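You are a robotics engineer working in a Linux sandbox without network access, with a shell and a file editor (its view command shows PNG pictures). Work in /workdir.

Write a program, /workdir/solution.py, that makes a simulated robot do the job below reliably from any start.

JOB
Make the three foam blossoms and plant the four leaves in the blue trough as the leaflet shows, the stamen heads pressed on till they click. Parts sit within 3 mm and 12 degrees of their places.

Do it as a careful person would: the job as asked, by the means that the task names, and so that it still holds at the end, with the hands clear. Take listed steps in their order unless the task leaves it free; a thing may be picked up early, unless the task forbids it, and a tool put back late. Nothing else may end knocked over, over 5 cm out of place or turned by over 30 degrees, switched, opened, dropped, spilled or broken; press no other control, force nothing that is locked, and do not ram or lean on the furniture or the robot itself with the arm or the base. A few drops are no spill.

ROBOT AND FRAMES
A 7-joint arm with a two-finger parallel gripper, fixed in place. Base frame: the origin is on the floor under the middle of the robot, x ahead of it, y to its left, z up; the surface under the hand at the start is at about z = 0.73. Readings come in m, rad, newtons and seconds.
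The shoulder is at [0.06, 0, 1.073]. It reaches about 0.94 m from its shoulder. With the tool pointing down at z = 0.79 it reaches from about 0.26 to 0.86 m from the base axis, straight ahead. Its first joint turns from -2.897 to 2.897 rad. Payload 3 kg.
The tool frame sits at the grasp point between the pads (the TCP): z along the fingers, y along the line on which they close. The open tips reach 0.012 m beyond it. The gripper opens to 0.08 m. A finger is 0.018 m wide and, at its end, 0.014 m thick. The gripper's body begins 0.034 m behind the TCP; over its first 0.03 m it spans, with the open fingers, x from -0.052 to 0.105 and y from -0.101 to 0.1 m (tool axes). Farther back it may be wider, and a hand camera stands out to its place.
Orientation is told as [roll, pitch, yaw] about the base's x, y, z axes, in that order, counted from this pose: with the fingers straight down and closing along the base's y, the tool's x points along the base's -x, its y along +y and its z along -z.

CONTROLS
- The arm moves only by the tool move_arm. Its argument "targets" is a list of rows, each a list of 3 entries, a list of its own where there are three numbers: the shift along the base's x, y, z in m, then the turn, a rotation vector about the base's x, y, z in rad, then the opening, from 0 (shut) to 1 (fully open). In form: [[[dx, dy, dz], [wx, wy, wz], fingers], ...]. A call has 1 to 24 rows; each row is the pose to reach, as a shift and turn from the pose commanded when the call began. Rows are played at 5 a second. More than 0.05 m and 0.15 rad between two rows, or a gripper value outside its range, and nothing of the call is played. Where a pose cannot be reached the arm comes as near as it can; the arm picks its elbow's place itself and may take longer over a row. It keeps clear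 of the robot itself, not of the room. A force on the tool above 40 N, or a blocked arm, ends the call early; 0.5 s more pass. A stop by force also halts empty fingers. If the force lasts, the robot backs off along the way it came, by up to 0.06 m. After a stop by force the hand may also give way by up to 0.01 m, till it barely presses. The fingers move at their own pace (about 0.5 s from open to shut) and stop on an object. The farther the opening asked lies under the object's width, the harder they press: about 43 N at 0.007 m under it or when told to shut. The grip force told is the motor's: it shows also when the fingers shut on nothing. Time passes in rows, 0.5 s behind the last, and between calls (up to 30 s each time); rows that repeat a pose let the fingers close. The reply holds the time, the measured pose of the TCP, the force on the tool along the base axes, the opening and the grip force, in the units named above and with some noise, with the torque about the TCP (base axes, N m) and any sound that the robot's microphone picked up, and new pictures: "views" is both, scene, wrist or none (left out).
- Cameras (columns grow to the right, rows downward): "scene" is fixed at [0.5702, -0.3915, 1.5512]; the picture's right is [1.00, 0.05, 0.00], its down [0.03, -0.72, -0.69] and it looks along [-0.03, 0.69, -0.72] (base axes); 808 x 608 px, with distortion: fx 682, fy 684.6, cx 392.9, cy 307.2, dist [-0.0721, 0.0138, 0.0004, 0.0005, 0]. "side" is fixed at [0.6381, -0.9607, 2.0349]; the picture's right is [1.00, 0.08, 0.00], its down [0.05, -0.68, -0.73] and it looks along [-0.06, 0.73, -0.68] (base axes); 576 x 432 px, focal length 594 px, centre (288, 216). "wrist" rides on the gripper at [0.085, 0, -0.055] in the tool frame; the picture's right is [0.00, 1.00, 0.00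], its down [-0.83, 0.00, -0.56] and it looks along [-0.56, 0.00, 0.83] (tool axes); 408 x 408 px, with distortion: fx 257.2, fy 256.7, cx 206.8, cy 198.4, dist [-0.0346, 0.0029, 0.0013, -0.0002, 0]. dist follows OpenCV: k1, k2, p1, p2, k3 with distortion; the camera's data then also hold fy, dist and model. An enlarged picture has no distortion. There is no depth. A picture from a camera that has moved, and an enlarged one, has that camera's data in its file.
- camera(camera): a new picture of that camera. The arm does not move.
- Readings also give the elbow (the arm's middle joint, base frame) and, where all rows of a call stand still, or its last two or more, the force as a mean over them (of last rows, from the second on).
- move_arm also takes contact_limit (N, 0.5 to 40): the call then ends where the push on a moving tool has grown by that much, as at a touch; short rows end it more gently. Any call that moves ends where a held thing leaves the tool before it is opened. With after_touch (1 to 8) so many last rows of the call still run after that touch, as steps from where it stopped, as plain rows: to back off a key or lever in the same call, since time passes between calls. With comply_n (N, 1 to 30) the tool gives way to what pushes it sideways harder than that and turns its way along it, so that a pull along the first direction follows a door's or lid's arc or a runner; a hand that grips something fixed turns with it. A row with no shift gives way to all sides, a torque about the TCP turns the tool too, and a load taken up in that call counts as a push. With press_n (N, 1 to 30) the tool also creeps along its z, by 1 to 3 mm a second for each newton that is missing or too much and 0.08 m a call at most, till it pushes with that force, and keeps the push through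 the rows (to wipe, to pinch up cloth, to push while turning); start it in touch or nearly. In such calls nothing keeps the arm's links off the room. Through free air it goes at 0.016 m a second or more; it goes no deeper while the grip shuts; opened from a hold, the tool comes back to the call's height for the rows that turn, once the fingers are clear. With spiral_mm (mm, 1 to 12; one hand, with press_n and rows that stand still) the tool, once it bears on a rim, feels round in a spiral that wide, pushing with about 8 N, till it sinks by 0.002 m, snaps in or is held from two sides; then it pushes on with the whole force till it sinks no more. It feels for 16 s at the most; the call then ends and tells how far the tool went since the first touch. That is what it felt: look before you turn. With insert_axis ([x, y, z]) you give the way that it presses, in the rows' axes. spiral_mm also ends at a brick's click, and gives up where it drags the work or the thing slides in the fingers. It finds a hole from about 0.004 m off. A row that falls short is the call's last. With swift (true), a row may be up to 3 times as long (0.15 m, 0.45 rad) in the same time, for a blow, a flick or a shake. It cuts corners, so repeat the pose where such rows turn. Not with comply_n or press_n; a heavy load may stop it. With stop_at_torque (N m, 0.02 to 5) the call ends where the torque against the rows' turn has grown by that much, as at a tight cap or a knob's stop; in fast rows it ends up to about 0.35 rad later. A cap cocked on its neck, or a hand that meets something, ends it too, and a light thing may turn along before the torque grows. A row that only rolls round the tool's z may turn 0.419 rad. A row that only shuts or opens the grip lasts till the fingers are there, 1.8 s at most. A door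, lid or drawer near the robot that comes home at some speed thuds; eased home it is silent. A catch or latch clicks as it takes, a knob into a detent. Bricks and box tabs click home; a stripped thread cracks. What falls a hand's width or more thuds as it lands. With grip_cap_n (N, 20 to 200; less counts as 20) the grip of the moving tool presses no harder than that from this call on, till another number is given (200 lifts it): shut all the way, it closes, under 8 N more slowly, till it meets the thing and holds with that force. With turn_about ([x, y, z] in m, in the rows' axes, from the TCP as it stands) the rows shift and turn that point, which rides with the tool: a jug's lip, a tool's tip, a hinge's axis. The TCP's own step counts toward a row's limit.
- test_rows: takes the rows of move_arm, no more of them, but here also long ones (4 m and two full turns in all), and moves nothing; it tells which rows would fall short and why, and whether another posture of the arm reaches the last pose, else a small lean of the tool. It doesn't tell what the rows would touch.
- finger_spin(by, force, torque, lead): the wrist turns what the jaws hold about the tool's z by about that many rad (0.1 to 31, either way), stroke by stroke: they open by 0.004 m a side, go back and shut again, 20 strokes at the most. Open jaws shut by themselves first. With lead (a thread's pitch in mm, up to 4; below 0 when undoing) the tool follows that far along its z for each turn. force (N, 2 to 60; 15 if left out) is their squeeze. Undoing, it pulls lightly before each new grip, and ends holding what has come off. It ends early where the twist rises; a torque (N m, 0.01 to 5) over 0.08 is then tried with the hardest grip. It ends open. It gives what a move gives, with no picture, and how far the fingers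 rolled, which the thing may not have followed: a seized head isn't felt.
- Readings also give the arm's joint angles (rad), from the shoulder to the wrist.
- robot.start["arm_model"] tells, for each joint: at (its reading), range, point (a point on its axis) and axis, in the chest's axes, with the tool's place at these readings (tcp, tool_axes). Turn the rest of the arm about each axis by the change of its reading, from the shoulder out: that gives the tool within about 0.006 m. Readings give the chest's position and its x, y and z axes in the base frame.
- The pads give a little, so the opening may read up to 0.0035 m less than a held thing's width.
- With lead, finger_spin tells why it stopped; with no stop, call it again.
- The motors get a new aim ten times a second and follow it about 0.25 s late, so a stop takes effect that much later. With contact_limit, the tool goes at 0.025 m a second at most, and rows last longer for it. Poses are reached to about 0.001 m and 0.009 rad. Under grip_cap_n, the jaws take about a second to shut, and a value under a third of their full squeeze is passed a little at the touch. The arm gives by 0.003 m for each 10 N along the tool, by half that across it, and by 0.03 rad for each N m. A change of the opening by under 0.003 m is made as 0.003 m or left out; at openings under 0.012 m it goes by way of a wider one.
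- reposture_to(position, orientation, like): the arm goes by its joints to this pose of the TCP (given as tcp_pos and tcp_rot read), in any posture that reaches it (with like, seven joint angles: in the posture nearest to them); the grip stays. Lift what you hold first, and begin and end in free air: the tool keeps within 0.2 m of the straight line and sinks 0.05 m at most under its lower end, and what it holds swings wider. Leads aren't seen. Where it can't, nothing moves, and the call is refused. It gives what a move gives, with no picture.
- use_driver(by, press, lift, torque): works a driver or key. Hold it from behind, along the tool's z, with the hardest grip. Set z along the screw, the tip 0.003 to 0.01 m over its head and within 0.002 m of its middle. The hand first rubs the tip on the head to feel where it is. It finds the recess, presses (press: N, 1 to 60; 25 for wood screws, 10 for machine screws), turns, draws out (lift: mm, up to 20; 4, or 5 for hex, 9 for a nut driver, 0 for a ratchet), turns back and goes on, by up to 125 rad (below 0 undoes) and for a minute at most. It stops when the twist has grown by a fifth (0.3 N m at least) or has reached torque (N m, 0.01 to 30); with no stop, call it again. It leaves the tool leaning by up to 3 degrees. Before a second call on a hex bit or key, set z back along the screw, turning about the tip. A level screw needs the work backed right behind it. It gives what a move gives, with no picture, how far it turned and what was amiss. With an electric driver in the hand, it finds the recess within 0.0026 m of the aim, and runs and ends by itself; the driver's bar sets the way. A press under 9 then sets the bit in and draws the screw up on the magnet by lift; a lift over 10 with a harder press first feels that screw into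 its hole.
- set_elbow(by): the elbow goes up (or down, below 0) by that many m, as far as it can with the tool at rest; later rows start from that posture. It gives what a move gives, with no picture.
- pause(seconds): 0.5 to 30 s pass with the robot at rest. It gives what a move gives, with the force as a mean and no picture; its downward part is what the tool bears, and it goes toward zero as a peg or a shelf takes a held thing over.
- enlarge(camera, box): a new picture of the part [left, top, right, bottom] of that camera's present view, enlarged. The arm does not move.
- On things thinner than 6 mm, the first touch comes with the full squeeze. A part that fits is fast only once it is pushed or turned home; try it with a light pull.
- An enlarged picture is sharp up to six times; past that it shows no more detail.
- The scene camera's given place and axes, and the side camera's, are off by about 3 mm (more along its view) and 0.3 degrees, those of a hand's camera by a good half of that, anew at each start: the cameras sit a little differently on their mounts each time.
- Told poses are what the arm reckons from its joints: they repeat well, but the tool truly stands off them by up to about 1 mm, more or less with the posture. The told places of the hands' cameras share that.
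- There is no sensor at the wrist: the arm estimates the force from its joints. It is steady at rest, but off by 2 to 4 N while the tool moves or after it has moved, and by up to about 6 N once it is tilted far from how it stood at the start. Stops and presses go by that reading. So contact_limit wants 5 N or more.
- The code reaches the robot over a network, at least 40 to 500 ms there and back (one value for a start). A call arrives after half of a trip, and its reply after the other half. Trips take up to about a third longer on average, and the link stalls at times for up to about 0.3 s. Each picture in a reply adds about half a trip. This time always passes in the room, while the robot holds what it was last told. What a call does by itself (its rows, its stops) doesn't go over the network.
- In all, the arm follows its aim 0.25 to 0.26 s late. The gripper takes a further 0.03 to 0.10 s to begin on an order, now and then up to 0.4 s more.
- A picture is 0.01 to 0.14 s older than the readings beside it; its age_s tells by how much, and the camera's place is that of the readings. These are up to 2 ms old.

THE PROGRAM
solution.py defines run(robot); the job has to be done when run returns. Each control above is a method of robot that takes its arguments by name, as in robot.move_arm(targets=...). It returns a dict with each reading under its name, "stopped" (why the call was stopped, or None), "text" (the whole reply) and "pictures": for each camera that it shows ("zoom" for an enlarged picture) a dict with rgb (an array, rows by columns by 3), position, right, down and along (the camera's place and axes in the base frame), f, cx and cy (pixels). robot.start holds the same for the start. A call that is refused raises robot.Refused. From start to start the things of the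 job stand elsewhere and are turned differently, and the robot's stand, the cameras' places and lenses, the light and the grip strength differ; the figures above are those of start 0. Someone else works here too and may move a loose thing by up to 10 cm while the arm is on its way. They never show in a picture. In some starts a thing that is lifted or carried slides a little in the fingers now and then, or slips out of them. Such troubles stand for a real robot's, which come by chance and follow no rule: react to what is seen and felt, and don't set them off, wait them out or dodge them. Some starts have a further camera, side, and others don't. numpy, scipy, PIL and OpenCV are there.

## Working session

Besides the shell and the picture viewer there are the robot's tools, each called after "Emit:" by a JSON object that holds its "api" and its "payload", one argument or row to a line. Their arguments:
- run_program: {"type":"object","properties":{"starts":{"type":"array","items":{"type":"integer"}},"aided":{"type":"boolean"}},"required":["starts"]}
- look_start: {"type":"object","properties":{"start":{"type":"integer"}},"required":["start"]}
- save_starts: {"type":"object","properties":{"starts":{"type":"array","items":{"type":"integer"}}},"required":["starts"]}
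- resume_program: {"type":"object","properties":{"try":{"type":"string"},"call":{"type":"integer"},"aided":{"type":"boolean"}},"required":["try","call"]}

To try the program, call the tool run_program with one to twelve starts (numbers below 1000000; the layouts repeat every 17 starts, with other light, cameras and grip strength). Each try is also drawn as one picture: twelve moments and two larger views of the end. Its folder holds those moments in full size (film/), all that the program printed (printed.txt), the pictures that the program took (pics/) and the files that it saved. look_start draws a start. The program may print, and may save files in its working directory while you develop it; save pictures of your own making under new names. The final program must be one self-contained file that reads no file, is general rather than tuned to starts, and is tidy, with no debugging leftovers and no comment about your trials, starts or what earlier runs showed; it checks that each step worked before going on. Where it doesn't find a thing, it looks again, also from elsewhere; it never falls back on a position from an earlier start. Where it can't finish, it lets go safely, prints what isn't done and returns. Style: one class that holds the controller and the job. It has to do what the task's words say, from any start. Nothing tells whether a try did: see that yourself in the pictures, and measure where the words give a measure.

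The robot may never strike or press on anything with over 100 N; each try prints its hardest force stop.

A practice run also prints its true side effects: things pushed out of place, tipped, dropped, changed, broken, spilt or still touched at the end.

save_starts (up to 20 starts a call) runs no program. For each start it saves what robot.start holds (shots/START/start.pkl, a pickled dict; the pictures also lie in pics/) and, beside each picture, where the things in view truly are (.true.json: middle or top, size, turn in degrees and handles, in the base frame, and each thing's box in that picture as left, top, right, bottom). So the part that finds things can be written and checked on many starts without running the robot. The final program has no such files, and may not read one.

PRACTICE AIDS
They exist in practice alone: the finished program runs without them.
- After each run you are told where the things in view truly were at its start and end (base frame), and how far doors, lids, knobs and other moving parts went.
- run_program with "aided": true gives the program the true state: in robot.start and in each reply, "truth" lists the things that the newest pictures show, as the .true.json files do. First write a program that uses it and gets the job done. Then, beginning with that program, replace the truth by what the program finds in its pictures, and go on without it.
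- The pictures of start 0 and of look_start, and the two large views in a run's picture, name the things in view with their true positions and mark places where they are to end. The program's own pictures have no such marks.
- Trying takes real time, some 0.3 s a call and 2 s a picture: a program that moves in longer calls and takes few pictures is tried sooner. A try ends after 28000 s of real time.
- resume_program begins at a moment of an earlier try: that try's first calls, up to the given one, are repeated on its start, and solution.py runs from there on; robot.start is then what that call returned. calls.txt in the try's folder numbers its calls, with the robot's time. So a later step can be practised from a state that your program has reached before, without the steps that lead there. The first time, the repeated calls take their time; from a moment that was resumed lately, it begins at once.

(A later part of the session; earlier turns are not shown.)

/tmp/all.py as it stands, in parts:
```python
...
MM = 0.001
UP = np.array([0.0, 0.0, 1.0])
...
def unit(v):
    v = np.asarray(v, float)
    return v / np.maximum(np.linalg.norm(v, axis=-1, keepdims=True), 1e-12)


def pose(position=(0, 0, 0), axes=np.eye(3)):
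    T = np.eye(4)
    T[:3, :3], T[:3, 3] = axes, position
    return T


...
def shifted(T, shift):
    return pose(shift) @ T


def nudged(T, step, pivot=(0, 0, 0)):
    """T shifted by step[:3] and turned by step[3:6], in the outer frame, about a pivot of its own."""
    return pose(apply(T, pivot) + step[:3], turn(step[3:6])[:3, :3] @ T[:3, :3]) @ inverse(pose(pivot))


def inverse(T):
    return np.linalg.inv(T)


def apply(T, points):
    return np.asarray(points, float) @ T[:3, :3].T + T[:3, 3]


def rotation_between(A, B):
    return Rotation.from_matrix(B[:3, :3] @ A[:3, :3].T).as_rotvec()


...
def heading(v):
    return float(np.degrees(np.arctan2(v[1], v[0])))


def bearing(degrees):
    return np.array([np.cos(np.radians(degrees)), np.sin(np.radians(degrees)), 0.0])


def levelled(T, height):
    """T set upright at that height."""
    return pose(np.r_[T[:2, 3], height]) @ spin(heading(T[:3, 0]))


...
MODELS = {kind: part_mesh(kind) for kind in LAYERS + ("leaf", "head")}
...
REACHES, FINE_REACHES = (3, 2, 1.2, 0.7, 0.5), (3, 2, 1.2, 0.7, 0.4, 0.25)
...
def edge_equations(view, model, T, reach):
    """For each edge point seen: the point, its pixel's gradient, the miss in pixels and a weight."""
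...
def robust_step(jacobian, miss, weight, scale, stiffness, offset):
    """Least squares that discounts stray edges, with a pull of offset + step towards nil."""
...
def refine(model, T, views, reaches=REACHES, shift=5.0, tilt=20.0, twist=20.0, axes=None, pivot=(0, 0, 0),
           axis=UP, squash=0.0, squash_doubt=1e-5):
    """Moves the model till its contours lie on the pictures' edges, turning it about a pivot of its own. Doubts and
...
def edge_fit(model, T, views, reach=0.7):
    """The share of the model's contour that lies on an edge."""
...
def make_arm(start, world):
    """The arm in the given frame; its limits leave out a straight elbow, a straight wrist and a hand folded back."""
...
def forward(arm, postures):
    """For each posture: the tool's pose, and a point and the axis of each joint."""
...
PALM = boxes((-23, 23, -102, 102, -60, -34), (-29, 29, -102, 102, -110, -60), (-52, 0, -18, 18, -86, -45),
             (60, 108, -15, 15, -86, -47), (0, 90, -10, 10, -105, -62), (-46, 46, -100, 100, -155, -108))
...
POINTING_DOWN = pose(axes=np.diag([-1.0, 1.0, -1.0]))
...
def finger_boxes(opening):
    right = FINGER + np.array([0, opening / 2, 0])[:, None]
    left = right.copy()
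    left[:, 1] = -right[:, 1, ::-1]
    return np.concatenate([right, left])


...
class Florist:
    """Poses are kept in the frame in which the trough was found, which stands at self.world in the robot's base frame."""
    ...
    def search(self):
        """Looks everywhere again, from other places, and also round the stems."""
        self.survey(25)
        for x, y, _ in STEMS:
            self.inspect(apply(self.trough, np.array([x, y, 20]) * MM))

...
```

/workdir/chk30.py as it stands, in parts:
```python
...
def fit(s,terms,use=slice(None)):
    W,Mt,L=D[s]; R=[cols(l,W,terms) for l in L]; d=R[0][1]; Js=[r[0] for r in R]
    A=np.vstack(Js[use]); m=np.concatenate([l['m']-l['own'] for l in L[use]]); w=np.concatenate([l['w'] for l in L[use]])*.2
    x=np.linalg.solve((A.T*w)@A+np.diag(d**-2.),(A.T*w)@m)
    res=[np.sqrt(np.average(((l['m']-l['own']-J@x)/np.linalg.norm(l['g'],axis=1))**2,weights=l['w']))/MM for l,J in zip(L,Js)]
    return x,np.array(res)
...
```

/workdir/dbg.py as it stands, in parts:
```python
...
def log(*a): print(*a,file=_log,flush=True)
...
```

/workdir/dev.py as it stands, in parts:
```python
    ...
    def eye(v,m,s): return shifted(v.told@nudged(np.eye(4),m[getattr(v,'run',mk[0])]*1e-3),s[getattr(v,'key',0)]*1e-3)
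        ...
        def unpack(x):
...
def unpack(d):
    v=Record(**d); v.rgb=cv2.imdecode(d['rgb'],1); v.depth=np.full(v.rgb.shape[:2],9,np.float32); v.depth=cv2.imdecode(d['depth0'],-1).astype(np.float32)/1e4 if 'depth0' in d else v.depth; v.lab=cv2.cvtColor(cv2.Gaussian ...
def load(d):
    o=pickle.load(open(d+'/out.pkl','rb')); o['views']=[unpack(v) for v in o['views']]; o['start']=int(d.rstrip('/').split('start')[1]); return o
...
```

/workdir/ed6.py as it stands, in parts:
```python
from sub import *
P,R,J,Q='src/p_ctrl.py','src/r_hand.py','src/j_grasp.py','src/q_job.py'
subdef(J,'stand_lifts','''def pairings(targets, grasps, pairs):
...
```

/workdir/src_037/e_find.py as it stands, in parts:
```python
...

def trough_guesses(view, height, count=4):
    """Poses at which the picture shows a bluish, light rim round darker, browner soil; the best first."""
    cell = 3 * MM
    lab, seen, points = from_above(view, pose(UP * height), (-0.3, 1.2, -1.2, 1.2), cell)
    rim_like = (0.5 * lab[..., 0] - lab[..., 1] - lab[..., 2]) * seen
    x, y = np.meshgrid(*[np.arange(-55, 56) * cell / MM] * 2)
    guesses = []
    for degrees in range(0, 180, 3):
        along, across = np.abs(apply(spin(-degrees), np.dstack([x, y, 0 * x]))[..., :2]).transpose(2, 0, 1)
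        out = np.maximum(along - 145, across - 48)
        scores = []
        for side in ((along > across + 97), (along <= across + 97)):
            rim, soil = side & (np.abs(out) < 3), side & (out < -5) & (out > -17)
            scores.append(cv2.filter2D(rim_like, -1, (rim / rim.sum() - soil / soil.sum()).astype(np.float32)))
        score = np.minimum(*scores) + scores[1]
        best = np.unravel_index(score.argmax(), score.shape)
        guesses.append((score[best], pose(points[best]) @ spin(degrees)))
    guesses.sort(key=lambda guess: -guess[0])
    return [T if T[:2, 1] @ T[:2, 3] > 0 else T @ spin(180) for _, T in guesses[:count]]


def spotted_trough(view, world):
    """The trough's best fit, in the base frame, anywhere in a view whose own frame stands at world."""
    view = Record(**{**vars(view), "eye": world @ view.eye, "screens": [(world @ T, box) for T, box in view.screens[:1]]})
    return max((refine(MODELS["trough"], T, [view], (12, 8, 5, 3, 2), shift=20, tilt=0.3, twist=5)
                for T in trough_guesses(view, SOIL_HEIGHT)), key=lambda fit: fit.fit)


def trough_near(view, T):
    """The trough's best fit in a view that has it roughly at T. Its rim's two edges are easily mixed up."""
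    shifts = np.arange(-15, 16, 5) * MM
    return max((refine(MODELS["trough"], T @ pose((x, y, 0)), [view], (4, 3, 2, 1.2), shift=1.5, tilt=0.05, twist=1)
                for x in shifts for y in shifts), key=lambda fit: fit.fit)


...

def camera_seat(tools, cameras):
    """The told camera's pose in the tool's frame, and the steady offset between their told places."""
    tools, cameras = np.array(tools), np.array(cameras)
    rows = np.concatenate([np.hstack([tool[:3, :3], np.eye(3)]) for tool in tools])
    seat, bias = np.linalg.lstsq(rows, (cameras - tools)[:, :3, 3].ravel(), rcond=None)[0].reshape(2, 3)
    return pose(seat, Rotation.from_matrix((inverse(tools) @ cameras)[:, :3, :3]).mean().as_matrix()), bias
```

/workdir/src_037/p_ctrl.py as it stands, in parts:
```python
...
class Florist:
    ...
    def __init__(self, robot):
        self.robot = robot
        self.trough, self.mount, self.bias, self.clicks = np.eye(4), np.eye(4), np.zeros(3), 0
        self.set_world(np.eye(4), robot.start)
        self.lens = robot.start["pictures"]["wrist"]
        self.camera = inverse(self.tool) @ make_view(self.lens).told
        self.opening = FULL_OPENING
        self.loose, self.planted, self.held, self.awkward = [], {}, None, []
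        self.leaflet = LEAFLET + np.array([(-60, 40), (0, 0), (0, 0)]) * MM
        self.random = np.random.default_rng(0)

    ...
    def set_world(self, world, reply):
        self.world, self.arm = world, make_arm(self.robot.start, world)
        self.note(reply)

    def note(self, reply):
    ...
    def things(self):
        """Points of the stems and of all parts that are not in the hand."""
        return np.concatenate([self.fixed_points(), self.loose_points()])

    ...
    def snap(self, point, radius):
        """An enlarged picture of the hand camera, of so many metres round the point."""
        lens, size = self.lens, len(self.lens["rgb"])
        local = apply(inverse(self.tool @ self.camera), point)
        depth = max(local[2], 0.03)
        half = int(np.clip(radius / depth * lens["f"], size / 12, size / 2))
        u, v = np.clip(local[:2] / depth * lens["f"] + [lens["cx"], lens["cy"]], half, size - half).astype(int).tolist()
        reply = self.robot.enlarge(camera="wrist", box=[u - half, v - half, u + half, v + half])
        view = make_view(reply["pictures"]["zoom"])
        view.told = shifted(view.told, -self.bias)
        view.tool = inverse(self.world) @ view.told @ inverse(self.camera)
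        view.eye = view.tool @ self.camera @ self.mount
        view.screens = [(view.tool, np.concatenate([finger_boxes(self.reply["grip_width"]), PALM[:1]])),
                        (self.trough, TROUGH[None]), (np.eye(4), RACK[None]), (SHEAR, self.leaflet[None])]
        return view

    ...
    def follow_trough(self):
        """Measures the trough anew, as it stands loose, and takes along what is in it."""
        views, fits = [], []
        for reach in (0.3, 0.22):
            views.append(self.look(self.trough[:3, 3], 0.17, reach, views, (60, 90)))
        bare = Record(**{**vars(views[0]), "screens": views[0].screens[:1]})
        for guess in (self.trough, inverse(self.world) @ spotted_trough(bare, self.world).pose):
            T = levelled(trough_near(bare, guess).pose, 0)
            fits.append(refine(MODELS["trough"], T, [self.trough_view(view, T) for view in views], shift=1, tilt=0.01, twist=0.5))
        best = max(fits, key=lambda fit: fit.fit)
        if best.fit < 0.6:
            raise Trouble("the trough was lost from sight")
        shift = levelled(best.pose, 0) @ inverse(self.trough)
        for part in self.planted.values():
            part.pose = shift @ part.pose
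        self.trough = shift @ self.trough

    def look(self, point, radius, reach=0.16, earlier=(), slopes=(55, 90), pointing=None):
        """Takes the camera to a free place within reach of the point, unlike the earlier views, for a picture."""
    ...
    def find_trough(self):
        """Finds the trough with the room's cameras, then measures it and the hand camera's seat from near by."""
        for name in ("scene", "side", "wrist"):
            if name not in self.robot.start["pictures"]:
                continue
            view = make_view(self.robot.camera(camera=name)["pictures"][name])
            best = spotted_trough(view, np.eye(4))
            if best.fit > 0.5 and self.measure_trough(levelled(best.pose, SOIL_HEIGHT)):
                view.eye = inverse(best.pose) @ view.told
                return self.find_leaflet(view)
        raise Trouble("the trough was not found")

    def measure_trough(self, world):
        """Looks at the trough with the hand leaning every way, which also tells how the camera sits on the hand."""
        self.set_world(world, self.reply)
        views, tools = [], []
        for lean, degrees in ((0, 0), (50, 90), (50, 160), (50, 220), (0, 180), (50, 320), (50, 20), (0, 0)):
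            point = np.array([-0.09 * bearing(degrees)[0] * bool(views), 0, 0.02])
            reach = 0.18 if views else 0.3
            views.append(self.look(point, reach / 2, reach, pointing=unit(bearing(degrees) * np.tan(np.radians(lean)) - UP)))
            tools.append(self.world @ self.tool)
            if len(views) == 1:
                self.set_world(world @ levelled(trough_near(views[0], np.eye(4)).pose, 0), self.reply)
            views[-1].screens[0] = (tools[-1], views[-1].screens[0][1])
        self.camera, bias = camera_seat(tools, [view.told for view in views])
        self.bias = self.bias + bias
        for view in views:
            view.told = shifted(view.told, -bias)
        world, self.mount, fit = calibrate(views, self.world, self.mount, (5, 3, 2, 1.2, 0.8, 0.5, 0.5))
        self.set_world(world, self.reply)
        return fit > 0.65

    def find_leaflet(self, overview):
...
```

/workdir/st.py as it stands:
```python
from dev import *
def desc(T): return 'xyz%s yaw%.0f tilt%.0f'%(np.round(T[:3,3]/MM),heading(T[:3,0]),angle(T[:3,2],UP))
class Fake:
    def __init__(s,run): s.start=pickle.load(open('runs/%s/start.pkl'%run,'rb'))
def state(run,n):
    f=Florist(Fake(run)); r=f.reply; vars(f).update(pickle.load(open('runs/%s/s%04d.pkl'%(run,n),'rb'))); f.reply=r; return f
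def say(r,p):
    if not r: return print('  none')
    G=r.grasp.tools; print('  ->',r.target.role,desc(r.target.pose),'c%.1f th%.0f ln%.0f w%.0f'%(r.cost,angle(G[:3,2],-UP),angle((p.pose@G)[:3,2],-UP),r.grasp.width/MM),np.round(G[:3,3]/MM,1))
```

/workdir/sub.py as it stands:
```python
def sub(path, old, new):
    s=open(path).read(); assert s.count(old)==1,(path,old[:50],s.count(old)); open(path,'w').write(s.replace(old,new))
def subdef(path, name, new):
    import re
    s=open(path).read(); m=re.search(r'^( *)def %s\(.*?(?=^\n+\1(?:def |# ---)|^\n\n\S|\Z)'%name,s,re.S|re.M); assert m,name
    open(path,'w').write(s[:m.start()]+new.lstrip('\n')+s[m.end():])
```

```bash
cd /workdir && export OMP_NUM_THREADS=1 OPENBLAS_NUM_THREADS=1 && cat > chk32.py <<'E'
from chk30 import *
import chk30
for s in D:
    for terms in (['baserot'],['dq','baserot']):
      x0,_=fit(s,terms)
      for use in (slice(0,8),slice(0,11),slice(0,14)):
        x,res=fit(s,terms,use); print(s,'%-12s'%'+'.join(terms),use.stop,'rest rms %.2f max %.2f'%(np.sqrt(np.mean(res[14:]**2)),res[14:].max()),'dworld',np.round((x-x0)[:3]*1000,1),'dmount',np.round((x-x0)[6:9]*1000,1),np.round(x[12:]*1000,1))
E
python chk32.py
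```

```text
28 baserot      8 rest rms 0.59 max 1.39 dworld [-0.1 -0.1  0.5] dmount [ 0.4 -0.2 -0.7] [ 4.8  1.5 -3. ]
28 baserot      11 rest rms 0.62 max 1.04 dworld [ 0.  -0.3 -0.4] dmount [ 0.2 -0.1 -0. ] [ 4.8  0.7 -3.4]
28 baserot      14 rest rms 0.70 max 1.02 dworld [ 0.1 -0.1 -0.3] dmount [ 0.5 -0.2  0.1] [4.2 0.5 0.4]
28 dq+baserot   8 rest rms 0.16 max 0.22 dworld [ 0.  -0.1  0. ] dmount [ 0.7 -0.  -0.1] [-0.1  2.  -0.4 -3.5  0.1  8.4 -1.9  2.4  1.3 -0.9]
28 dq+baserot   11 rest rms 0.14 max 0.21 dworld [-0.1  0.1 -0.2] dmount [ 0.4 -0.  -0.2] [-0.1  2.9 -0.2 -3.9  0.6  8.6 -0.5  2.6  0.8 -0.5]
28 dq+baserot   14 rest rms 0.15 max 0.24 dworld [ 0.2 -0.   0. ] dmount [ 0.  -0.1 -0.1] [ 0.   2.3 -0.6 -3.7  1.4  8.4  0.7  1.6  0.2  0.2]
16 baserot      8 rest rms 0.20 max 0.30 dworld [-0.   0.3 -0. ] dmount [0.1 0.2 0. ] [ 0.7  0.3 -0.2]
16 baserot      11 rest rms 0.20 max 0.29 dworld [-0.1  0.2  0.1] dmount [ 0.   0.2 -0. ] [0.3 0.7 0.1]
16 baserot      14 rest rms 0.17 max 0.29 dworld [-0.   0.1  0. ] dmount [-0.   0.1  0. ] [-0.3  0.6  0.1]
16 dq+baserot   8 rest rms 0.24 max 0.53 dworld [-0.3  0.3 -0.5] dmount [-0.1  0.2 -0.3] [-0.   0.7  1.  -0.6  2.  -0.6  1.6 -1.5 -0.8  2.5]
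16 dq+baserot   11 rest rms 0.16 max 0.30 dworld [-0.1  0.  -0.1] dmount [-0.   0.1 -0.1] [-0.  -0.8  0.3  0.2  1.3 -1.1  0.5 -1.5 -0.1  1.6]
16 dq+baserot   14 rest rms 0.15 max 0.34 dworld [ 0.1 -0.2 -0. ] dmount [ 0. -0.  0.] [ 0.  -1.2 -0.3  0.3  1.3 -0.8 -0.2 -1.5  0.3  1.9]
22 baserot      8 rest rms 0.22 max 0.36 dworld [0.1 0.2 0.2] dmount [ 0.1  0.2 -0.2] [0.3 0.1 2.8]
22 baserot      11 rest rms 0.19 max 0.33 dworld [0.1 0.1 0.2] dmount [-0.1  0.2 -0.2] [-0.  -0.   2.8]
22 baserot      14 rest rms 0.20 max 0.33 dworld [0.1 0.1 0.2] dmount [-0.   0.2 -0.1] [-0.2 -0.1  2.9]
22 dq+baserot   8 rest rms 0.20 max 0.32 dworld [0.  0.1 0.3] dmount [ 0.2  0.1 -0.1] [-0.1 -1.3  0.3  0.1  1.1 -0.5  1.9 -2.3 -0.1  5.2]
22 dq+baserot   11 rest rms 0.14 max 0.21 dworld [-0.1  0.  -0. ] dmount [-0.   0.1 -0.1] [-0.1 -0.6  0.6  0.2  1.2 -0.5  2.3 -1.9 -0.6  4.9]
22 dq+baserot   14 rest rms 0.16 max 0.27 dworld [-0.  -0.   0.1] dmount [ 0.1  0.1 -0.1] [-0.  -0.6  0.2  0.2  0.3 -0.4  1.7 -0.9  0.1  3.7]
33 baserot      8 rest rms 0.13 max 0.19 dworld [ 0.1 -0.1  0.1] dmount [-0.   0.  -0.1] [-0.5  1.6  2.6]
33 baserot      11 rest rms 0.12 max 0.20 dworld [0.1 0.  0. ] dmount [ 0.   0.1 -0.1] [-0.   1.4  2.6]
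33 baserot      14 rest rms 0.12 max 0.18 dworld [ 0.1  0.1 -0.1] dmount [-0.  0.  0.] [-0.   1.6  3. ]
33 dq+baserot   8 rest rms 0.15 max 0.26 dworld [-0.1  0.  -0.3] dmount [-0.2  0.  -0.3] [ 0.   1.2 -0.1 -0.2 -0.3 -0.1  3.8  0.4  1.4  2.2]
33 dq+baserot   11 rest rms 0.13 max 0.18 dworld [-0.1  0.2 -0.1] dmount [ 0.   0.1 -0.1] [-0.   0.6  0.1 -0.2 -0.3  0.1  2.6  0.3  1.6  2.4]
33 dq+baserot   14 rest rms 0.12 max 0.20 dworld [-0.   0.1 -0.1] dmount [-0.   0.1 -0. ] [ 0.   0.4 -0.3 -0.1 -0.8  0.3  2.3  0.7  1.9  1.9]
34 baserot      8 rest rms 0.14 max 0.24 dworld [-0.2 -0.  -0.1] dmount [ 0.1 -0.1  0. ] [-0.6 -0.8  0.5]
34 baserot      11 rest rms 0.13 max 0.24 dworld [-0.1 -0.  -0.1] dmount [ 0.  0. -0.] [-0.6 -1.2  0.5]
34 baserot      14 rest rms 0.13 max 0.24 dworld [-0.1  0.  -0. ] dmount [ 0.  0. -0.] [-0.6 -1.3  0.5]
34 dq+baserot   8 rest rms 0.18 max 0.29 dworld [-0.3  0.3  0.2] dmount [ 0.5 -0.2  0.1] [-0.1 -1.4  0.3  0.9 -1.7 -0.1 -0.9  0.8  0.4 -1. ]
34 dq+baserot   11 rest rms 0.14 max 0.23 dworld [-0.1  0.2  0.1] dmount [ 0.2 -0.   0. ] [ 0.  -1.  -0.   0.5 -0.5 -0.  -0.4  0.6 -0.6 -0.3]
34 dq+baserot   14 rest rms 0.14 max 0.24 dworld [-0.1  0.1  0.1] dmount [ 0.1  0.  -0. ] [ 0.  -0.8 -0.1  0.4 -0.3  0.1 -0.4  0.4 -1.  -0.1]
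35 baserot      8 rest rms 0.20 max 0.34 dworld [ 0.2 -0.1 -0.1] dmount [-0.1  0.1  0.1] [-1.6 -0.2  1.1]
35 baserot      11 rest rms 0.19 max 0.29 dworld [ 0.1 -0.  -0.1] dmount [0.1 0.  0.1] [-2.1  0.4  0.7]
35 baserot      14 rest rms 0.21 max 0.34 dworld [ 0.  -0.   0.1] dmount [ 0.1  0.  -0. ] [-1.8  0.5  0.1]
35 dq+baserot   8 rest rms 0.20 max 0.38 dworld [-0.2 -0.1 -0.1] dmount [ 0.3 -0.  -0.1] [-0.2  0.6 -0.2  1.4  0.1 -1.4 -2.5 -2.4 -0.1  1.7]
35 dq+baserot   11 rest rms 0.21 max 0.40 dworld [-0.1 -0.1  0.1] dmount [-0.1  0.2  0. ] [-0.1  0.2  0.1  1.3  1.9 -0.9 -1.2 -3.8 -1.5  2.9]
35 dq+baserot   14 rest rms 0.23 max 0.48 dworld [-0.2 -0.1  0.1] dmount [-0.1  0.1 -0. ] [-0.1  0.1 -0.1  1.4  1.5 -0.9 -0.7 -2.8 -0.5  1.9]
36 baserot      8 rest rms 0.15 max 0.25 dworld [ 0.  -0.1  0.1] dmount [ 0.1 -0.1 -0.1] [-1.9  2.   0.3]
36 baserot      11 rest rms 0.14 max 0.21 dworld [ 0.  -0.1  0. ] dmount [ 0.1 -0.  -0.1] [-1.5  1.7  0.4]
36 baserot      14 rest rms 0.13 max 0.19 dworld [0.  0.  0.1] dmount [ 0.  -0.  -0.1] [-1.   1.8  0.1]
36 dq+baserot   8 rest rms 0.17 max 0.21 dworld [ 0.1 -0.3 -0.1] dmount [-0.  -0.2 -0.1] [ 0.   1.  -0.8 -0.5  0.6  0.1  0.  -2.3  1.7  0.8]
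36 dq+baserot   11 rest rms 0.16 max 0.25 dworld [ 0.1 -0.2  0. ] dmount [-0.1 -0.1 -0.1] [ 0.   0.5 -0.7 -0.3  0.6  0.   0.4 -1.9  1.3  1. ]
36 dq+baserot   14 rest rms 0.16 max 0.21 dworld [ 0.2 -0.2 -0.2] dmount [-0.  -0.1 -0.2] [ 0.1  1.5 -0.9 -0.6 -0.3  0.1  0.5 -0.9  1.6 -0.5]
37 baserot      8 rest rms 0.19 max 0.26 dworld [0.1 0.1 0. ] dmount [ 0.1 -0.  -0. ] [ 0.2 -0.5  2.2]
37 baserot      11 rest rms 0.17 max 0.24 dworld [0.1 0.1 0. ] dmount [ 0.  0. -0.] [ 0.  -0.6  1.9]
37 baserot      14 rest rms 0.14 max 0.20 dworld [0.  0.1 0. ] dmount [-0.  -0.  -0.1] [ 0.  -0.2  1.3]
37 dq+baserot   8 rest rms 0.17 max 0.24 dworld [ 0.1 -0.2 -0.2] dmount [-0.2  0.2 -0.2] [ 0.1  1.4 -1.1 -0.3  0.6  0.8  2.   0.1 -0.8  2.5]
37 dq+baserot   11 rest rms 0.16 max 0.23 dworld [-0.  -0.  -0.1] dmount [-0.1  0.1 -0.1] [-0.   0.9 -0.4  0.1  0.5  0.3  1.6 -0.7 -0.9  2.6]
37 dq+baserot   14 rest rms 0.12 max 0.17 dworld [-0.1  0.1 -0. ] dmount [-0.1  0.  -0. ] [ 0.   0.4 -0.4  0.3  1.   0.1  0.2 -0.6 -0.6  2.2]
```

```bash
cd /workdir && python3 - <<'E'
import re,glob,numpy as np
np.set_printoptions(precision=1,suppress=True)
D={}
for f in sorted(glob.glob('runs/037_start*/log.txt')):
    if 'start28' in f: continue
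    cur=None
    for l in open(f):
        if l.startswith('=='): cur=l[3:].split(' cpu')[0]; rev=False
        if l.startswith(' review'): cur=l[8:].split(' #')[0]; rev=True
        m=re.search(r'SITS d([\d.]+) a([\d.]+)/([\d.]+) xyz\[(.*?)\]',l)
        if m and cur: D.setdefault((cur,rev),[]).append([float(m[1]),float(m[2]),float(m[3])]+list(map(float,m[4].split())))
for k in sorted(D):
    a=np.array(D[k]); print('%-42s'%str(k),len(a),'mean',a.mean(0),'sd',a.std(0),'max',a.max(0)[:3])
E
cat sub.py
```

```text
('calyx of blossom 1', False)              9 mean [  0.6   0.4   1.7 -94.8  22.2  30. ] sd [0.3 0.2 1.1 0.3 0.5 0.3] max [1.4 0.8 4.2]
('calyx of blossom 1', True)               9 mean [  0.6   0.5   1.7 -94.8  22.   29.8] sd [0.3 0.2 1.2 0.2 0.6 0.1] max [1.2 0.7 4.4]
('calyx of blossom 2', False)              9 mean [ 0.6  0.6  1.5 -0.1 22.  48.2] sd [0.4 0.5 1.1 0.3 0.5 0.5] max [1.4 1.9 3.3]
('calyx of blossom 2', True)               9 mean [ 0.5  0.5  1.5 -0.  22.1 48. ] sd [0.3 0.2 1.  0.2 0.4 0.3] max [1.  0.8 3.2]
('calyx of blossom 3', False)              9 mean [ 0.4  0.4  1.7 94.9 22.  30. ] sd [0.2 0.1 1.  0.2 0.4 0.2] max [0.9 0.5 3.6]
('calyx of blossom 3', True)               9 mean [ 0.5  0.5  1.8 94.9 21.9 29.9] sd [0.2 0.2 1.1 0.3 0.4 0.2] max [0.8 0.7 3.9]
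('large petal layer of blossom 1', False)  10 mean [  0.5   0.3   2.1 -95.9  21.4  41.9] sd [0.3 0.2 1.3 1.6 1.2 0.1] max [1.  0.7 4.4]
('large petal layer of blossom 1', True)   9 mean [  0.6   0.2   1.9 -95.5  21.6  41.8] sd [0.3 0.1 1.1 1.3 1.  0.1] max [1.1 0.5 4.4]
('large petal layer of blossom 2', False)  9 mean [ 0.5  0.3  1.3 -0.6 21.8 59.9] sd [0.3 0.2 0.6 1.3 0.5 0.2] max [1.  0.7 2.1]
('large petal layer of blossom 2', True)   9 mean [ 0.5  0.4  1.2 -0.5 21.9 59.9] sd [0.2 0.3 0.6 1.4 0.5 0.2] max [0.9 1.  2.4]
('large petal layer of blossom 3', False)  9 mean [ 0.5  0.6  1.7 94.6 22.  41.9] sd [0.3 0.4 2.2 1.4 0.4 0.2] max [1.1 1.4 7.5]
('large petal layer of blossom 3', True)   9 mean [ 0.5  0.2  1.7 94.6 22.2 41.9] sd [0.2 0.1 2.1 1.4 0.4 0.2] max [1.  0.5 7.5]
('leaf 1', False)                          9 mean [   0.8    5.3    1.8 -125.3  -30.3    0.4] sd [0.3 0.6 1.2 0.3 0.5 0.2] max [1.2 6.8 3.3]
('leaf 1', True)                           18 mean [   1.     5.1    2.2 -125.8  -30.4    0.4] sd [0.2 0.5 1.3 1.  1.  0.2] max [1.4 6.4 4.7]
('leaf 2', False)                          9 mean [  0.8   6.1   0.6 -45.  -30.4   0.3] sd [0.3 0.7 0.5 0.4 0.5 0.3] max [1.3 7.  1.5]
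('leaf 2', True)                           18 mean [  0.9   5.3   0.4 -45.4 -30.6   0.4] sd [0.2 0.6 0.5 0.9 0.6 0.2] max [1.2 6.7 1.9]
('leaf 3', False)                          9 mean [  0.7   5.7   1.4  45.  -30.2   0.3] sd [0.3 1.8 1.4 0.4 0.4 0.3] max [1.3 7.1 5.1]
('leaf 3', True)                           17 mean [  0.9   5.1   0.9  44.8 -30.5   0.3] sd [0.3 0.7 0.7 1.  0.5 0.3] max [1.4 6.8 2.4]
('leaf 4', False)                          9 mean [  0.8   5.1   1.2 125.1 -30.3   0.6] sd [0.2 0.2 0.7 0.4 0.2 0.2] max [1.  5.3 2.9]
('leaf 4', True)                           18 mean [  0.9   5.1   1.4 125.2 -30.1   0.3] sd [0.4 0.7 1.1 1.1 0.6 0.4] max [1.9 6.7 4.9]
('medium petal layer of blossom 1', False) 9 mean [  0.8   0.4   1.1 -95.6  21.7  48.9] sd [0.4 0.3 0.6 1.2 1.2 0.4] max [1.7 1.1 2. ]
('medium petal layer of blossom 1', True)  9 mean [  0.6   0.3   1.  -95.7  21.8  48.5] sd [0.3 0.1 0.6 1.4 1.  0.1] max [1.1 0.6 2. ]
('medium petal layer of blossom 2', False) 9 mean [ 1.   0.6  1.4 -0.4 21.8 67.1] sd [0.4 0.3 1.  1.3 0.6 0.6] max [1.4 1.1 3.4]
('medium petal layer of blossom 2', True)  9 mean [ 0.7  0.6  1.3 -0.6 21.9 66.8] sd [0.3 0.5 1.  1.5 0.6 0.4] max [1.  1.5 3.3]
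('medium petal layer of blossom 3', False) 9 mean [ 0.7  0.3  1.4 94.6 21.9 48.7] sd [0.5 0.3 0.4 1.5 0.5 0.5] max [1.7 1.  2. ]
('medium petal layer of blossom 3', True)  9 mean [ 0.6  0.3  1.4 94.4 21.9 48.5] sd [0.3 0.2 0.5 1.5 0.5 0.2] max [1.2 0.6 2. ]
('small petal layer of blossom 1', False)  9 mean [  0.9   0.3   1.2 -95.5  21.6  55.8] sd [0.7 0.2 1.4 1.4 1.1 0.7] max [2.1 0.7 4.8]
('small petal layer of blossom 1', True)   9 mean [  0.7   0.5   1.2 -95.6  21.8  55.5] sd [0.5 0.4 1.4 1.5 1.2 0.5] max [1.8 1.5 4.9]
('small petal layer of blossom 2', False)  9 mean [ 1.   0.4  0.8 -0.4 22.  73.9] sd [0.6 0.3 0.8 1.5 0.9 0.6] max [1.9 0.8 3. ]
('small petal layer of blossom 2', True)   9 mean [ 0.5  0.3  0.8 -0.5 22.  73.3] sd [0.2 0.2 0.9 1.4 0.8 0.1] max [0.8 0.6 3. ]
('small petal layer of blossom 3', False)  9 mean [ 1.6  0.6  0.9 94.5 22.1 56.5] sd [0.6 0.3 0.9 2.  0.7 0.7] max [2.3 1.  3.2]
('small petal layer of blossom 3', True)   9 mean [ 0.8  0.6  0.8 94.4 22.2 55.6] sd [0.4 0.4 0.8 1.6 0.3 0.5] max [1.7 1.5 2.9]
('stamen head of blossom 1', False)        9 mean [  1.7   1.3   0.2 -95.6  21.9  63.9] sd [0.4 0.6 0.1 1.5 1.1 0.5] max [2.4 2.2 0.5]
('stamen head of blossom 2', False)        9 mean [ 1.8  1.1  0.2 -0.9 22.3 82. ] sd [0.4 0.5 0.1 1.5 0.8 0.5] max [2.6 2.5 0.4]
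('stamen head of blossom 3', False)        9 mean [ 2.2  1.4  0.2 94.1 22.4 64.5] sd [0.4 0.3 0.1 1.4 0.6 0.5] max [2.8 2.  0.4]
def sub(path, old, new):
    s=open(path).read(); assert s.count(old)==1,(path,old[:50],s.count(old)); open(path,'w').write(s.replace(old,new))
def subdef(path, name, new):
    import re
    s=open(path).read(); m=re.search(r'^( *)def %s\(.*?(?=^\n+\1(?:def |# ---)|^\n\n\S|\Z)'%name,s,re.S|re.M); assert m,name
    open(path,'w').write(s[:m.start()]+new.lstrip('\n')+s[m.end():])
```

```bash
cd /workdir && cat > ed7.py <<'E'
from sub import *
subdef('src/e_find.py','calibrate','''
def trough_as_seen(view):
    """The trough's best fit, lean and all, in a close view that has it within some millimetres of the origin."""
    best = Record(fit=-1)
    for x, y in sorted(np.ndindex(5, 5), key=lambda cell: np.hypot(cell[0] - 2, cell[1] - 2)):
        fit = Record(pose=pose(np.array([x - 2, y - 2, 0]) * 4 * MM))
        for reaches, shift, tilt in ((REACHES, 1.5, 0.5), (REACHES[2:], 3, 1)):
            fit = refine(MODELS["trough"], fit.pose, [view], reaches, shift=shift, tilt=tilt, twist=tilt)
        best = max(best, fit, key=lambda each: each.fit)
        if best.fit > 0.88:
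            break
    return best


def calibrate(views, arm):
    """From views of the trough: how far it, the camera's seat and each joint's zero are off."""
    rows = []
    for view in views:
        fit, (_, (places,), (hinges,)) = trough_as_seen(view), forward(arm, view.posture[None])
        seen, gradient, _, weight, _ = edge_equations(view, MODELS["trough"], fit.pose, 0.5 * MM)
        points, axes = apply(inverse(fit.pose), seen), view.eye[:3, :3]
        jacobian = np.column_stack([gradient, np.cross(points, gradient), -gradient @ axes,
                                    -np.cross(points - view.eye[:3, 3], gradient) @ axes]
                                   + [-np.cross(points - place, gradient) @ hinge for place, hinge in zip(places, hinges)])
        rows.append((jacobian, np.sum(gradient * (seen - points), 1), 0.2 * weight * (fit.fit > 0.75)))
    doubt = np.array([30, 30, 30, 0.5, 0.5, 50, 2, 2, 2, 5, 5, 5, 0.1, 3, 3, 3, 3, 3, 1]) * MM
    step = robust_step(*map(np.concatenate, zip(*rows)), 1.5, doubt ** -2.0, np.zeros(len(doubt)))
    return nudged(np.eye(4), step[:6]), nudged(np.eye(4), step[6:12]), step[12:]
''')
subdef('src/e_find.py','camera_seat','''
def camera_seat(tools, cameras, seat):
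    """The told camera's pose in the tool's frame, near the given one, and the steady shift and turn between the two."""
    rows = np.concatenate([np.hstack([tool[:3, :3], np.eye(3)]) for tool in tools])
    gaps = np.concatenate([np.column_stack([(camera - tool @ seat)[:3, 3], rotation_between(tool @ seat, camera)])
                           for tool, camera in zip(tools, cameras)])
    own, bias = np.linalg.lstsq(rows, gaps, rcond=None)[0].reshape(2, 3, 2).transpose(0, 2, 1).reshape(2, 6)
    return nudged(seat, own), bias
''')
p='src/p_ctrl.py'
sub(p,'''        self.trough, self.mount, self.bias, self.clicks = np.eye(4), np.eye(4), np.zeros(3), 0
''','''        self.trough, self.clicks = np.eye(4), 0
        self.mount, self.bias, self.zeros = np.eye(4), np.zeros(6), np.zeros(7)
''')
subdef(p,'note','''
    def true_pose(self, told, posture):
        """Where the tool is, given its told pose in the base frame, as the joints' zeros are a little off."""
        reckoned, true = forward(self.arm, np.array([posture, posture + self.zeros]))[0]
        return true @ inverse(reckoned) @ inverse(self.world) @ told

    def note(self, reply):
        self.reply, self.posture = reply, np.array(reply["joint angles"])
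        self.told = pose(reply["tcp_pos"], Rotation.from_euler("xyz", reply["tcp_rot"]).as_matrix()) @ POINTING_DOWN
        self.tool = self.true_pose(self.told, self.posture)
''')
sub(p,'''        self.world, self.arm = world, make_arm(self.robot.start, world)
        self.note(reply)
''','''        self.world, self.arm = world, make_arm(self.robot.start, world)
        self.note(reply)
''')
sub(p,'''        self.tool = self.true_pose(self.told, self.posture)
''','''        self.tool = self.true_pose(self.told, self.posture)
        self.clicks += bool(re.search("heard:.*(snap|click)", reply.get("text", "")))
''')
sub(p,'''        view.told = shifted(view.told, -self.bias)
        view.tool = inverse(self.world) @ view.told @ inverse(self.camera)
        view.eye = view.tool @ self.camera @ self.mount
        view.screens = [(view.tool, np.concatenate([finger_boxes(self.reply["grip_width"]), PALM[:1]])),
''','''        view.posture, view.opening = self.posture, self.reply["grip_width"]
        return self.placed(view)

    def placed(self, view):
        """The view with the true places of the hand and its camera, and with what may stand in its way."""
        view.tool = self.true_pose(nudged(view.told, -self.bias) @ inverse(self.camera), view.posture)
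        view.eye = view.tool @ self.camera @ self.mount
        view.screens = [(view.tool, np.concatenate([finger_boxes(view.opening), PALM[:1]])),
''')
subdef(p,'measure_trough','''
    def measure_trough(self, world):
        """Looks at the trough with the hand leaning every way, which also tells the errors of the camera and the arm."""
        self.mount, self.zeros = np.eye(4), np.zeros(7)
        self.set_world(world, self.reply)
        views = [self.look(UP * 0.02, 0.15, 0.3, pointing=-UP)]
        tools = [self.told]
        self.set_world(world @ levelled(trough_near(views[0], np.eye(4)).pose, 0), self.reply)
        for lean, degrees in ((50, 50), (50, 90), (50, 130), (50, 170), (50, 220), (0, 180), (50, 270), (50, 320),
                              (50, 10), (0, 0)):
            pointing = unit(bearing(degrees) * np.tan(np.radians(lean)) - UP)
            views.append(self.look(np.array([-0.09 * bearing(degrees)[0], 0, 0.02]), 0.09, 0.18, pointing=pointing))
            tools.append(self.told)
        self.camera, self.bias = camera_seat(tools, [view.told for view in views], self.camera)
        for _ in range(2):
            shift, seat, zeros = calibrate([bare(self.placed(view)) for view in views], self.arm)
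            self.mount, self.zeros = self.mount @ seat, self.zeros + zeros
            self.set_world(self.world @ shift, self.reply)
        return edge_fit(MODELS["trough"], np.eye(4), [bare(self.placed(view)) for view in views]) > 0.7
''')
sub(p,'''        bare = Record(**{**vars(views[0]), "screens": views[0].screens[:1]})
        for guess in (self.trough, inverse(self.world) @ spotted_trough(bare, self.world).pose):
            T = levelled(trough_near(bare, guess).pose, 0)
''','''        for guess in (self.trough, inverse(self.world) @ spotted_trough(views[0], self.world).pose):
            T = levelled(trough_near(bare(views[0]), guess).pose, 0)
''')
sub('src/e_find.py','''def trough_guesses(''','''def bare(view):
    """The view with nothing but the hand to hide things."""
    return Record(**{**vars(view), "screens": view.screens[:1]})


def trough_guesses(''')
E
cp -r src src_038 && python ed7.py && sed -n '/def set_world/,/def move/p' src/p_ctrl.py && sed -n '/def snap/,/def others/p' src/p_ctrl.py
```

```text
    def set_world(self, world, reply):
        self.world, self.arm = world, make_arm(self.robot.start, world)
        self.note(reply)

    def true_pose(self, told, posture):
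        """Where the tool is, given its told pose in the base frame, as the joints' zeros are a little off."""
        reckoned, true = forward(self.arm, np.array([posture, posture + self.zeros]))[0]
        return true @ inverse(reckoned) @ inverse(self.world) @ told

    def note(self, reply):
        self.reply, self.posture = reply, np.array(reply["joint angles"])
        self.told = pose(reply["tcp_pos"], Rotation.from_euler("xyz", reply["tcp_rot"]).as_matrix()) @ POINTING_DOWN
        self.tool = self.true_pose(self.told, self.posture)
        self.clicks += bool(re.search("heard:.*(snap|click)", reply.get("text", "")))

    def move(self, goal, pace=0.04, rest=0, leeway=0.01, **limits):
    def snap(self, point, radius):
        """An enlarged picture of the hand camera, of so many metres round the point."""
        lens, size = self.lens, len(self.lens["rgb"])
        local = apply(inverse(self.tool @ self.camera), point)
        depth = max(local[2], 0.03)
        half = int(np.clip(radius / depth * lens["f"], size / 12, size / 2))
        u, v = np.clip(local[:2] / depth * lens["f"] + [lens["cx"], lens["cy"]], half, size - half).astype(int).tolist()
        reply = self.robot.enlarge(camera="wrist", box=[u - half, v - half, u + half, v + half])
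        view = make_view(reply["pictures"]["zoom"])
        view.posture, view.opening = self.posture, self.reply["grip_width"]
        return self.placed(view)

    def placed(self, view):
        """The view with the true places of the hand and its camera, and with what may stand in its way."""
        view.tool = self.true_pose(nudged(view.told, -self.bias) @ inverse(self.camera), view.posture)
        view.eye = view.tool @ self.camera @ self.mount
        view.screens = [(view.tool, np.concatenate([finger_boxes(view.opening), PALM[:1]])),
                        (self.trough, TROUGH[None]), (np.eye(4), RACK[None]), (SHEAR, self.leaflet[None])]
        return view

    def others(self, part=None):
```

```bash
cd /workdir && export OMP_NUM_THREADS=1 OPENBLAS_NUM_THREADS=1 && cat > chk33.py <<'E'
from st import *
for s in (28,36,22,33,35):
    r='038_start%d'%s; W,out=pickle.load(open('runs/%s/out.pkl'%r,'rb')); f=Florist(Fake(r)); it=iter(out)
    def look(*a,**k):
        o=next(it); v=unpack(o['view']); v.told=shifted(v.told,o['bias']); v.posture=o['q']; v.opening=.08; f.told=o['tool']
        f.reply={'joint angles':o['q'],'tcp_pos':o['tool'][:3,3],'tcp_rot':Rotation.from_matrix((o['tool']@POINTING_DOWN)[:3,:3]).as_euler('xyz')}
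        return f.placed(v)
    f.look=look; t=time.time(); ok=f.measure_trough(W)
    print(s,ok,'%.1fs'%(time.time()-t),np.round(f.world[:3,3],4),'%.2f'%heading(f.world[:3,0]),'mount',np.round(f.mount[:3,3]/MM,1),'bias',np.round(f.bias/MM,1),'zeros',np.round(f.zeros/MM,1))
    R=[refine(MODELS['trough'],np.eye(4),[bare(look())],(2,1.2,.7,.5),shift=.6,tilt=.01,twist=.01) for _ in range(12)]
    print('   ',np.round([x.fit for x in R],2),np.round([np.linalg.norm(x.pose[:3,3])/MM for x in R],1))
E
python chk33.py
```

```text
28 True 12.9s [0.5404 0.37   0.7754] -44.99 mount [-1.7  0.2  1.7] bias [ 0.7  0.2  0.8 -1.4 -1.5 -0.4] zeros [ 0.   2.9 -0.1 -3.9  1.2  8.7  0.3]
    [0.96 0.98 0.9  0.98 0.98 0.98 0.98 0.97 0.97 0.96 0.98 0.99] [0.4 0.2 0.3 0.2 0.3 0.1 0.3 0.2 0.2 0.3 0.2 0.2]
36 True 9.8s [0.3636 0.4766 0.7761] -44.99 mount [ 2.4  0.7 -0.4] bias [ 0.1 -0.7  0.8  0.5 -0.6 -1. ] zeros [-0.   0.3 -0.5 -0.2  0.7  0.1 -0.1]
    [0.96 0.97 0.96 0.96 0.99 0.97 0.96 0.97 0.96 0.97 0.97 0.99] [0.3 0.1 0.2 0.1 0.2 0.2 0.1 0.2 0.2 0.1 0.3 0.3]
22 True 8.5s [0.4339 0.406  0.7762] -44.96 mount [-1.4 -0.9  0.5] bias [ 0.9 -0.2  0.8 -0.8  0.3 -2.2] zeros [-0.  -0.5  0.   0.3 -0.5 -0.5 -0.3]
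    [0.95 0.97 0.9  0.96 0.97 0.96 0.96 0.91 0.97 0.96 0.97 0.99] [0.2 0.2 0.3 0.2 0.2 0.1 0.3 0.2 0.4 0.3 0.4 0.4]
33 True 10.1s [0.5048 0.3352 0.7759] -44.96 mount [ 1.1  0.3 -4.6] bias [ 0.8 -0.1  0.9 -0.5 -1.4 -2.2] zeros [-0.   0.6  0.1 -0.1 -0.4  0.1 -0. ]
    [0.96 0.97 0.97 0.95 0.96 0.96 0.96 0.96 0.96 0.96 0.97 0.99] [0.2 0.3 0.3 0.2 0.  0.1 0.2 0.2 0.1 0.3 0.3 0.3]
35 True 11.6s [0.5406 0.3701 0.776 ] -45.06 mount [-2.2 -0.1  0.1] bias [-0.3  0.7  0.8  1.8 -0.1  0.3] zeros [ 0.   0.3 -0.4  1.2 -0.6 -0.8 -0.1]
    [0.96 0.97 0.9  0.97 0.98 0.97 0.98 0.89 0.97 0.96 0.98 0.99] [0.3 0.1 0.2 0.1 0.2 0.5 0.3 0.4 0.1 0.2 0.2 0.3]
```

```bash
cd /workdir && grep -h REFUSED runs/037_start*/log.txt | grep -v "037_start28" | sed 's/^ *//' | awk '{ $2=""; print }' | cut -c1-260 | awk '!s[substr($0,length($0)-60)]++' | head -30; grep -c REFUSED runs/037_start*/log.txt
```

```text
REFUSED  reposture_to it found no way there; nothing moved from [ 1.937 0.447 -1.206 2.187 0.103 0.84 1.466] to [ 2.4986 0.8196 -1.3979 2.2406 -0.0293 0.6213 1.5068] [0.3662 0.4804 0.9795]
REFUSED  reposture_to it found no way there; nothing moved from [ 2.342 0.876 -1.157 2.208 -0.072 0.518 1.679] to [ 2.4427 0.853 -1.2696 2.2368 -0.0248 0.567 1.5954] [0.3466 0.4917 0.9277]
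REFUSED  reposture_to it found no way there; nothing moved from [ 1.946 0.461 -0.831 2.176 0.199 1.087 1.237] to [ 2.45 0.8537 -1.238 2.2693 0.7366 0.7004 1.0201] [0.3011 0.4723 0.8744]
REFUSED  reposture_to it found no way there; nothing moved from [ 1.691 0.606 -0.028 1.843 -0.152 1.567 -0.213] to [ 2.4157 0.5445 -0.9058 2.1454 0.3831 1.1265 -0.1399] [0.087 0.4732 0.8587]
REFUSED  reposture_to it found no way there; nothing moved from [ 1.635 0.344 -0.105 2.164 -0.026 1.059 0.162] to [ 2.6931 0.9563 -1.1794 2.3043 1.4862 0.3976 -0.3507] [0.2026 0.5375 0.8724]
REFUSED  reposture_to it found no way there; nothing moved from [ 2.229 0.463 -0.85 2.461 -0.044 -0.035 0.749] to [ 2.5243 1.1186 -0.9737 2.1461 1.7421 0.35 -0.4852] [0.2061 0.5505 0.7824]
REFUSED  reposture_to it found no way there; nothing moved from [ 1.84 0.714 -0.237 1.26 -0.333 1.171 -1.143] to [ 2.2765 0.884 -0.2097 0.8984 -0.3447 1.6929 -1.0114] [-0.2531 0.6407 1.0179]
REFUSED  reposture_to it found no way there; nothing moved from [ 1.869 0.981 0.674 0.838 -0.986 1.887 -0.831] to [ 2.268 1.041 -0.2194 0.8717 -0.312 1.5733 -0.9647] [-0.2597 0.6542 0.9179]
REFUSED  reposture_to it found no way there; nothing moved from [ 1.484 0.201 -0.267 2.049 -0.099 1.26 -1.365] to [ 2.389 0.4831 -0.6098 1.9566 -0.7755 1.422 -0.8091] [0.0862 0.5399 0.976 ]
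REFUSED  reposture_to it found no way there; nothing moved from [ 1.984 0.415 -0.159 1.936 -0.92 1.546 -0.717] to [ 2.3474 0.9336 -0.6095 1.7852 -0.575 1.193 -0.7509] [0.0873 0.5654 0.806 ]
REFUSED  reposture_to it found no way there; nothing moved from [ 2.227 0.379 -0.442 2.3 -1.55 1.028 -0.529] to [ 2.2881 0.7122 -0.5149 2.1497 -1.5083 0.8947 -0.3745] [0.092 0.5624 0.8056]
REFUSED  reposture_to it found no way there; nothing moved from [ 1.951 0.396 -0.693 1.895 0.311 0.955 1.735] to [ 2.4798 0.384 -0.765 2.2173 0.179 0.7043 1.7848] [0. 0.537 0.8866]
REFUSED  reposture_to it found no way there; nothing moved from [ 2.293 0.33 -0.581 2.222 0.049 0.696 1.876] to [ 2.3407 0.6495 -0.5973 2.1291 0.3962 0.5572 1.6637] [-0.0017 0.5519 0.7866]
REFUSED  reposture_to it found no way there; nothing moved from [ 1.958 0.658 -0.106 1.801 1.171 0.492 1.405] to [ 2.4001 0.7162 -0.488 1.8287 0.9506 0.3929 0.7157] [-0.1762 0.6593 0.8541]
REFUSED  reposture_to it found no way there; nothing moved from [ 1.995 0.635 -0.063 1.883 0.398 0.25 1.054] to [ 2.3576 0.8095 -0.4374 1.7663 1.0197 0.3606 0.6623] [-0.1783 0.665 0.8141]
REFUSED  reposture_to it found no way there; nothing moved from [ 1.963 0.731 -0.023 1.836 0.415 0.194 1.037] to [ 2.0187 0.6338 -0.0845 1.885 0.4503 0.2502 1.0248] [-0.1751 0.6595 0.8544]
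REFUSED  reposture_to it found no way there; nothing moved from [ 1.984 0.632 -0.052 1.89 0.398 0.241 1.061] to [ 2.1223 0.8862 -0.2708 1.3942 0.275 0.8984 1.4925] [-0.1879 0.6866 0.8267]
REFUSED  reposture_to it found no way there; nothing moved from [ 2.059 0.948 -0.194 1.351 0.223 0.86 1.518] to [ 2.0924 0.8594 -0.2342 1.408 0.2411 0.8984 1.5059] [-0.1861 0.6865 0.8362]
REFUSED  reposture_to it found no way there; nothing moved from [1.527 0.607 0.157 1.969 0.846 1.203 0.897] to [ 2.393 0.3998 -0.327 2.2789 0.267 0.497 0.6121] [-0.1813 0.4735 0.827 ]
REFUSED  reposture_to it found no way there; nothing moved from [ 2.005 0.377 0.033 2.285 -0.024 0.482 0.815] to [ 2.4613 0.5303 -0.3751 2.2275 0.4394 0.4526 0.4918] [-0.184 0.4789 0.787 ]
REFUSED  reposture_to it found no way there; nothing moved from [ 2.189 0.319 -0.948 2.147 0.714 0.96 1.566] to [ 2.8023 0.5659 -1.3533 2.5132 1.0274 0.5093 2.0169] [0.1867 0.4647 0.8913]
REFUSED  reposture_to it found no way there; nothing moved from [ 2.662 0.41 -1.244 2.491 0.817 0.475 2.072] to [ 2.4573 0.7647 -0.9382 2.3633 1.4102 0.4467 1.7696] [0.1863 0.4803 0.7913]
REFUSED  reposture_to it found no way there; nothing moved from [ 1.955 -0.492 -0.873 2.37 0.045 1.538 0.595] to [ 2.6263 0.8789 -2.0179 2.2986 0.6386 1.7991 -0.5485] [0.2758 0.2907 1.0695]
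REFUSED  reposture_to it found no way there; nothing moved from [ 1.899 -0.525 -0.925 2.351 -0.195 1.52 0.393] to [ 2.8023 1.6679 -2.0485 2.4172 1.3939 1.7776 -1.2856] [0.1889 0.4361 1.061 ]
REFUSED  reposture_to it found no way there; nothing moved from [ 2.08 -0.49 -0.745 2.517 -0.552 0.866 0.031] to [ 2.6464 1.162 -1.5959 2.3941 1.2539 1.1494 -1.2588] [0.2948 0.4245 0.9258]
REFUSED  reposture_to it found no way there; nothing moved from [ 2.375 0.07 -1.283 2.501 -0.084 0.532 -0.384] to [ 2.3946 0.7103 -0.8744 2.3715 1.3467 0.3812 -1.2957] [0.1873 0.4787 0.7906]
REFUSED  reposture_to it found no way there; nothing moved from [ 1.822 0.674 -0.564 1.559 -0.251 1.182 -1.169] to [ 2.2907 0.9691 -0.2506 0.906 -0.299 1.6075 -0.9897] [-0.2571 0.6488 0.9579]
REFUSED  reposture_to it found no way there; nothing moved from [ 1.915 1.033 0.546 0.85 -0.904 1.777 -0.808] to [ 2.2942 1.0461 -0.2734 0.8738 -0.2679 1.5672 -0.98 ] [-0.2597 0.6542 0.9179]
REFUSED  reposture_to it found no way there; nothing moved from [ 1.74 0.789 0.583 1.456 -1.054 1.307 -1.004] to [ 1.6451 0.3446 0.7757 2.1574 -0.8977 1.1695 -0.6938] [-0.2545 0.4142 0.9179]
REFUSED  reposture_to it found no way there; nothing moved from [ 1.988 0.599 -0.988 1.845 1.028 0.997 -0.45 ] to [ 2.7019 0.5931 -1.3252 2.3362 1.7741 0.2049 -1.095 ] [0.2525 0.5319 0.9778]
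runs/037_start20/log.txt:0
runs/037_start21/log.txt:0
runs/037_start22/log.txt:2
runs/037_start23/log.txt:1
runs/037_start24/log.txt:0
runs/037_start26/log.txt:0
runs/037_start27/log.txt:0
runs/037_start28/log.txt:3
runs/037_start31/log.txt:0
runs/037_start32/log.txt:82
```

```bash
cd /workdir && grep -m3 reposture runs/037_start32/calls.txt | cut -c1-400; export OMP_NUM_THREADS=1; cat > chk34.py <<'E'
from st import *
import re
import matplotlib; matplotlib.use('Agg'); import matplotlib.pyplot as plt
E
python chk34.py
```

```text
2 4.5 s reposture_to
5 10.1 s reposture_to
6 12.1 s reposture_toTraceback (most recent call last):
  File "/workdir/chk34.py", line 3, in <module>
    import matplotlib; matplotlib.use('Agg'); import matplotlib.pyplot as plt
    ^^^^^^^^^^^^^^^^^
ModuleNotFoundError: No module named 'matplotlib'
```

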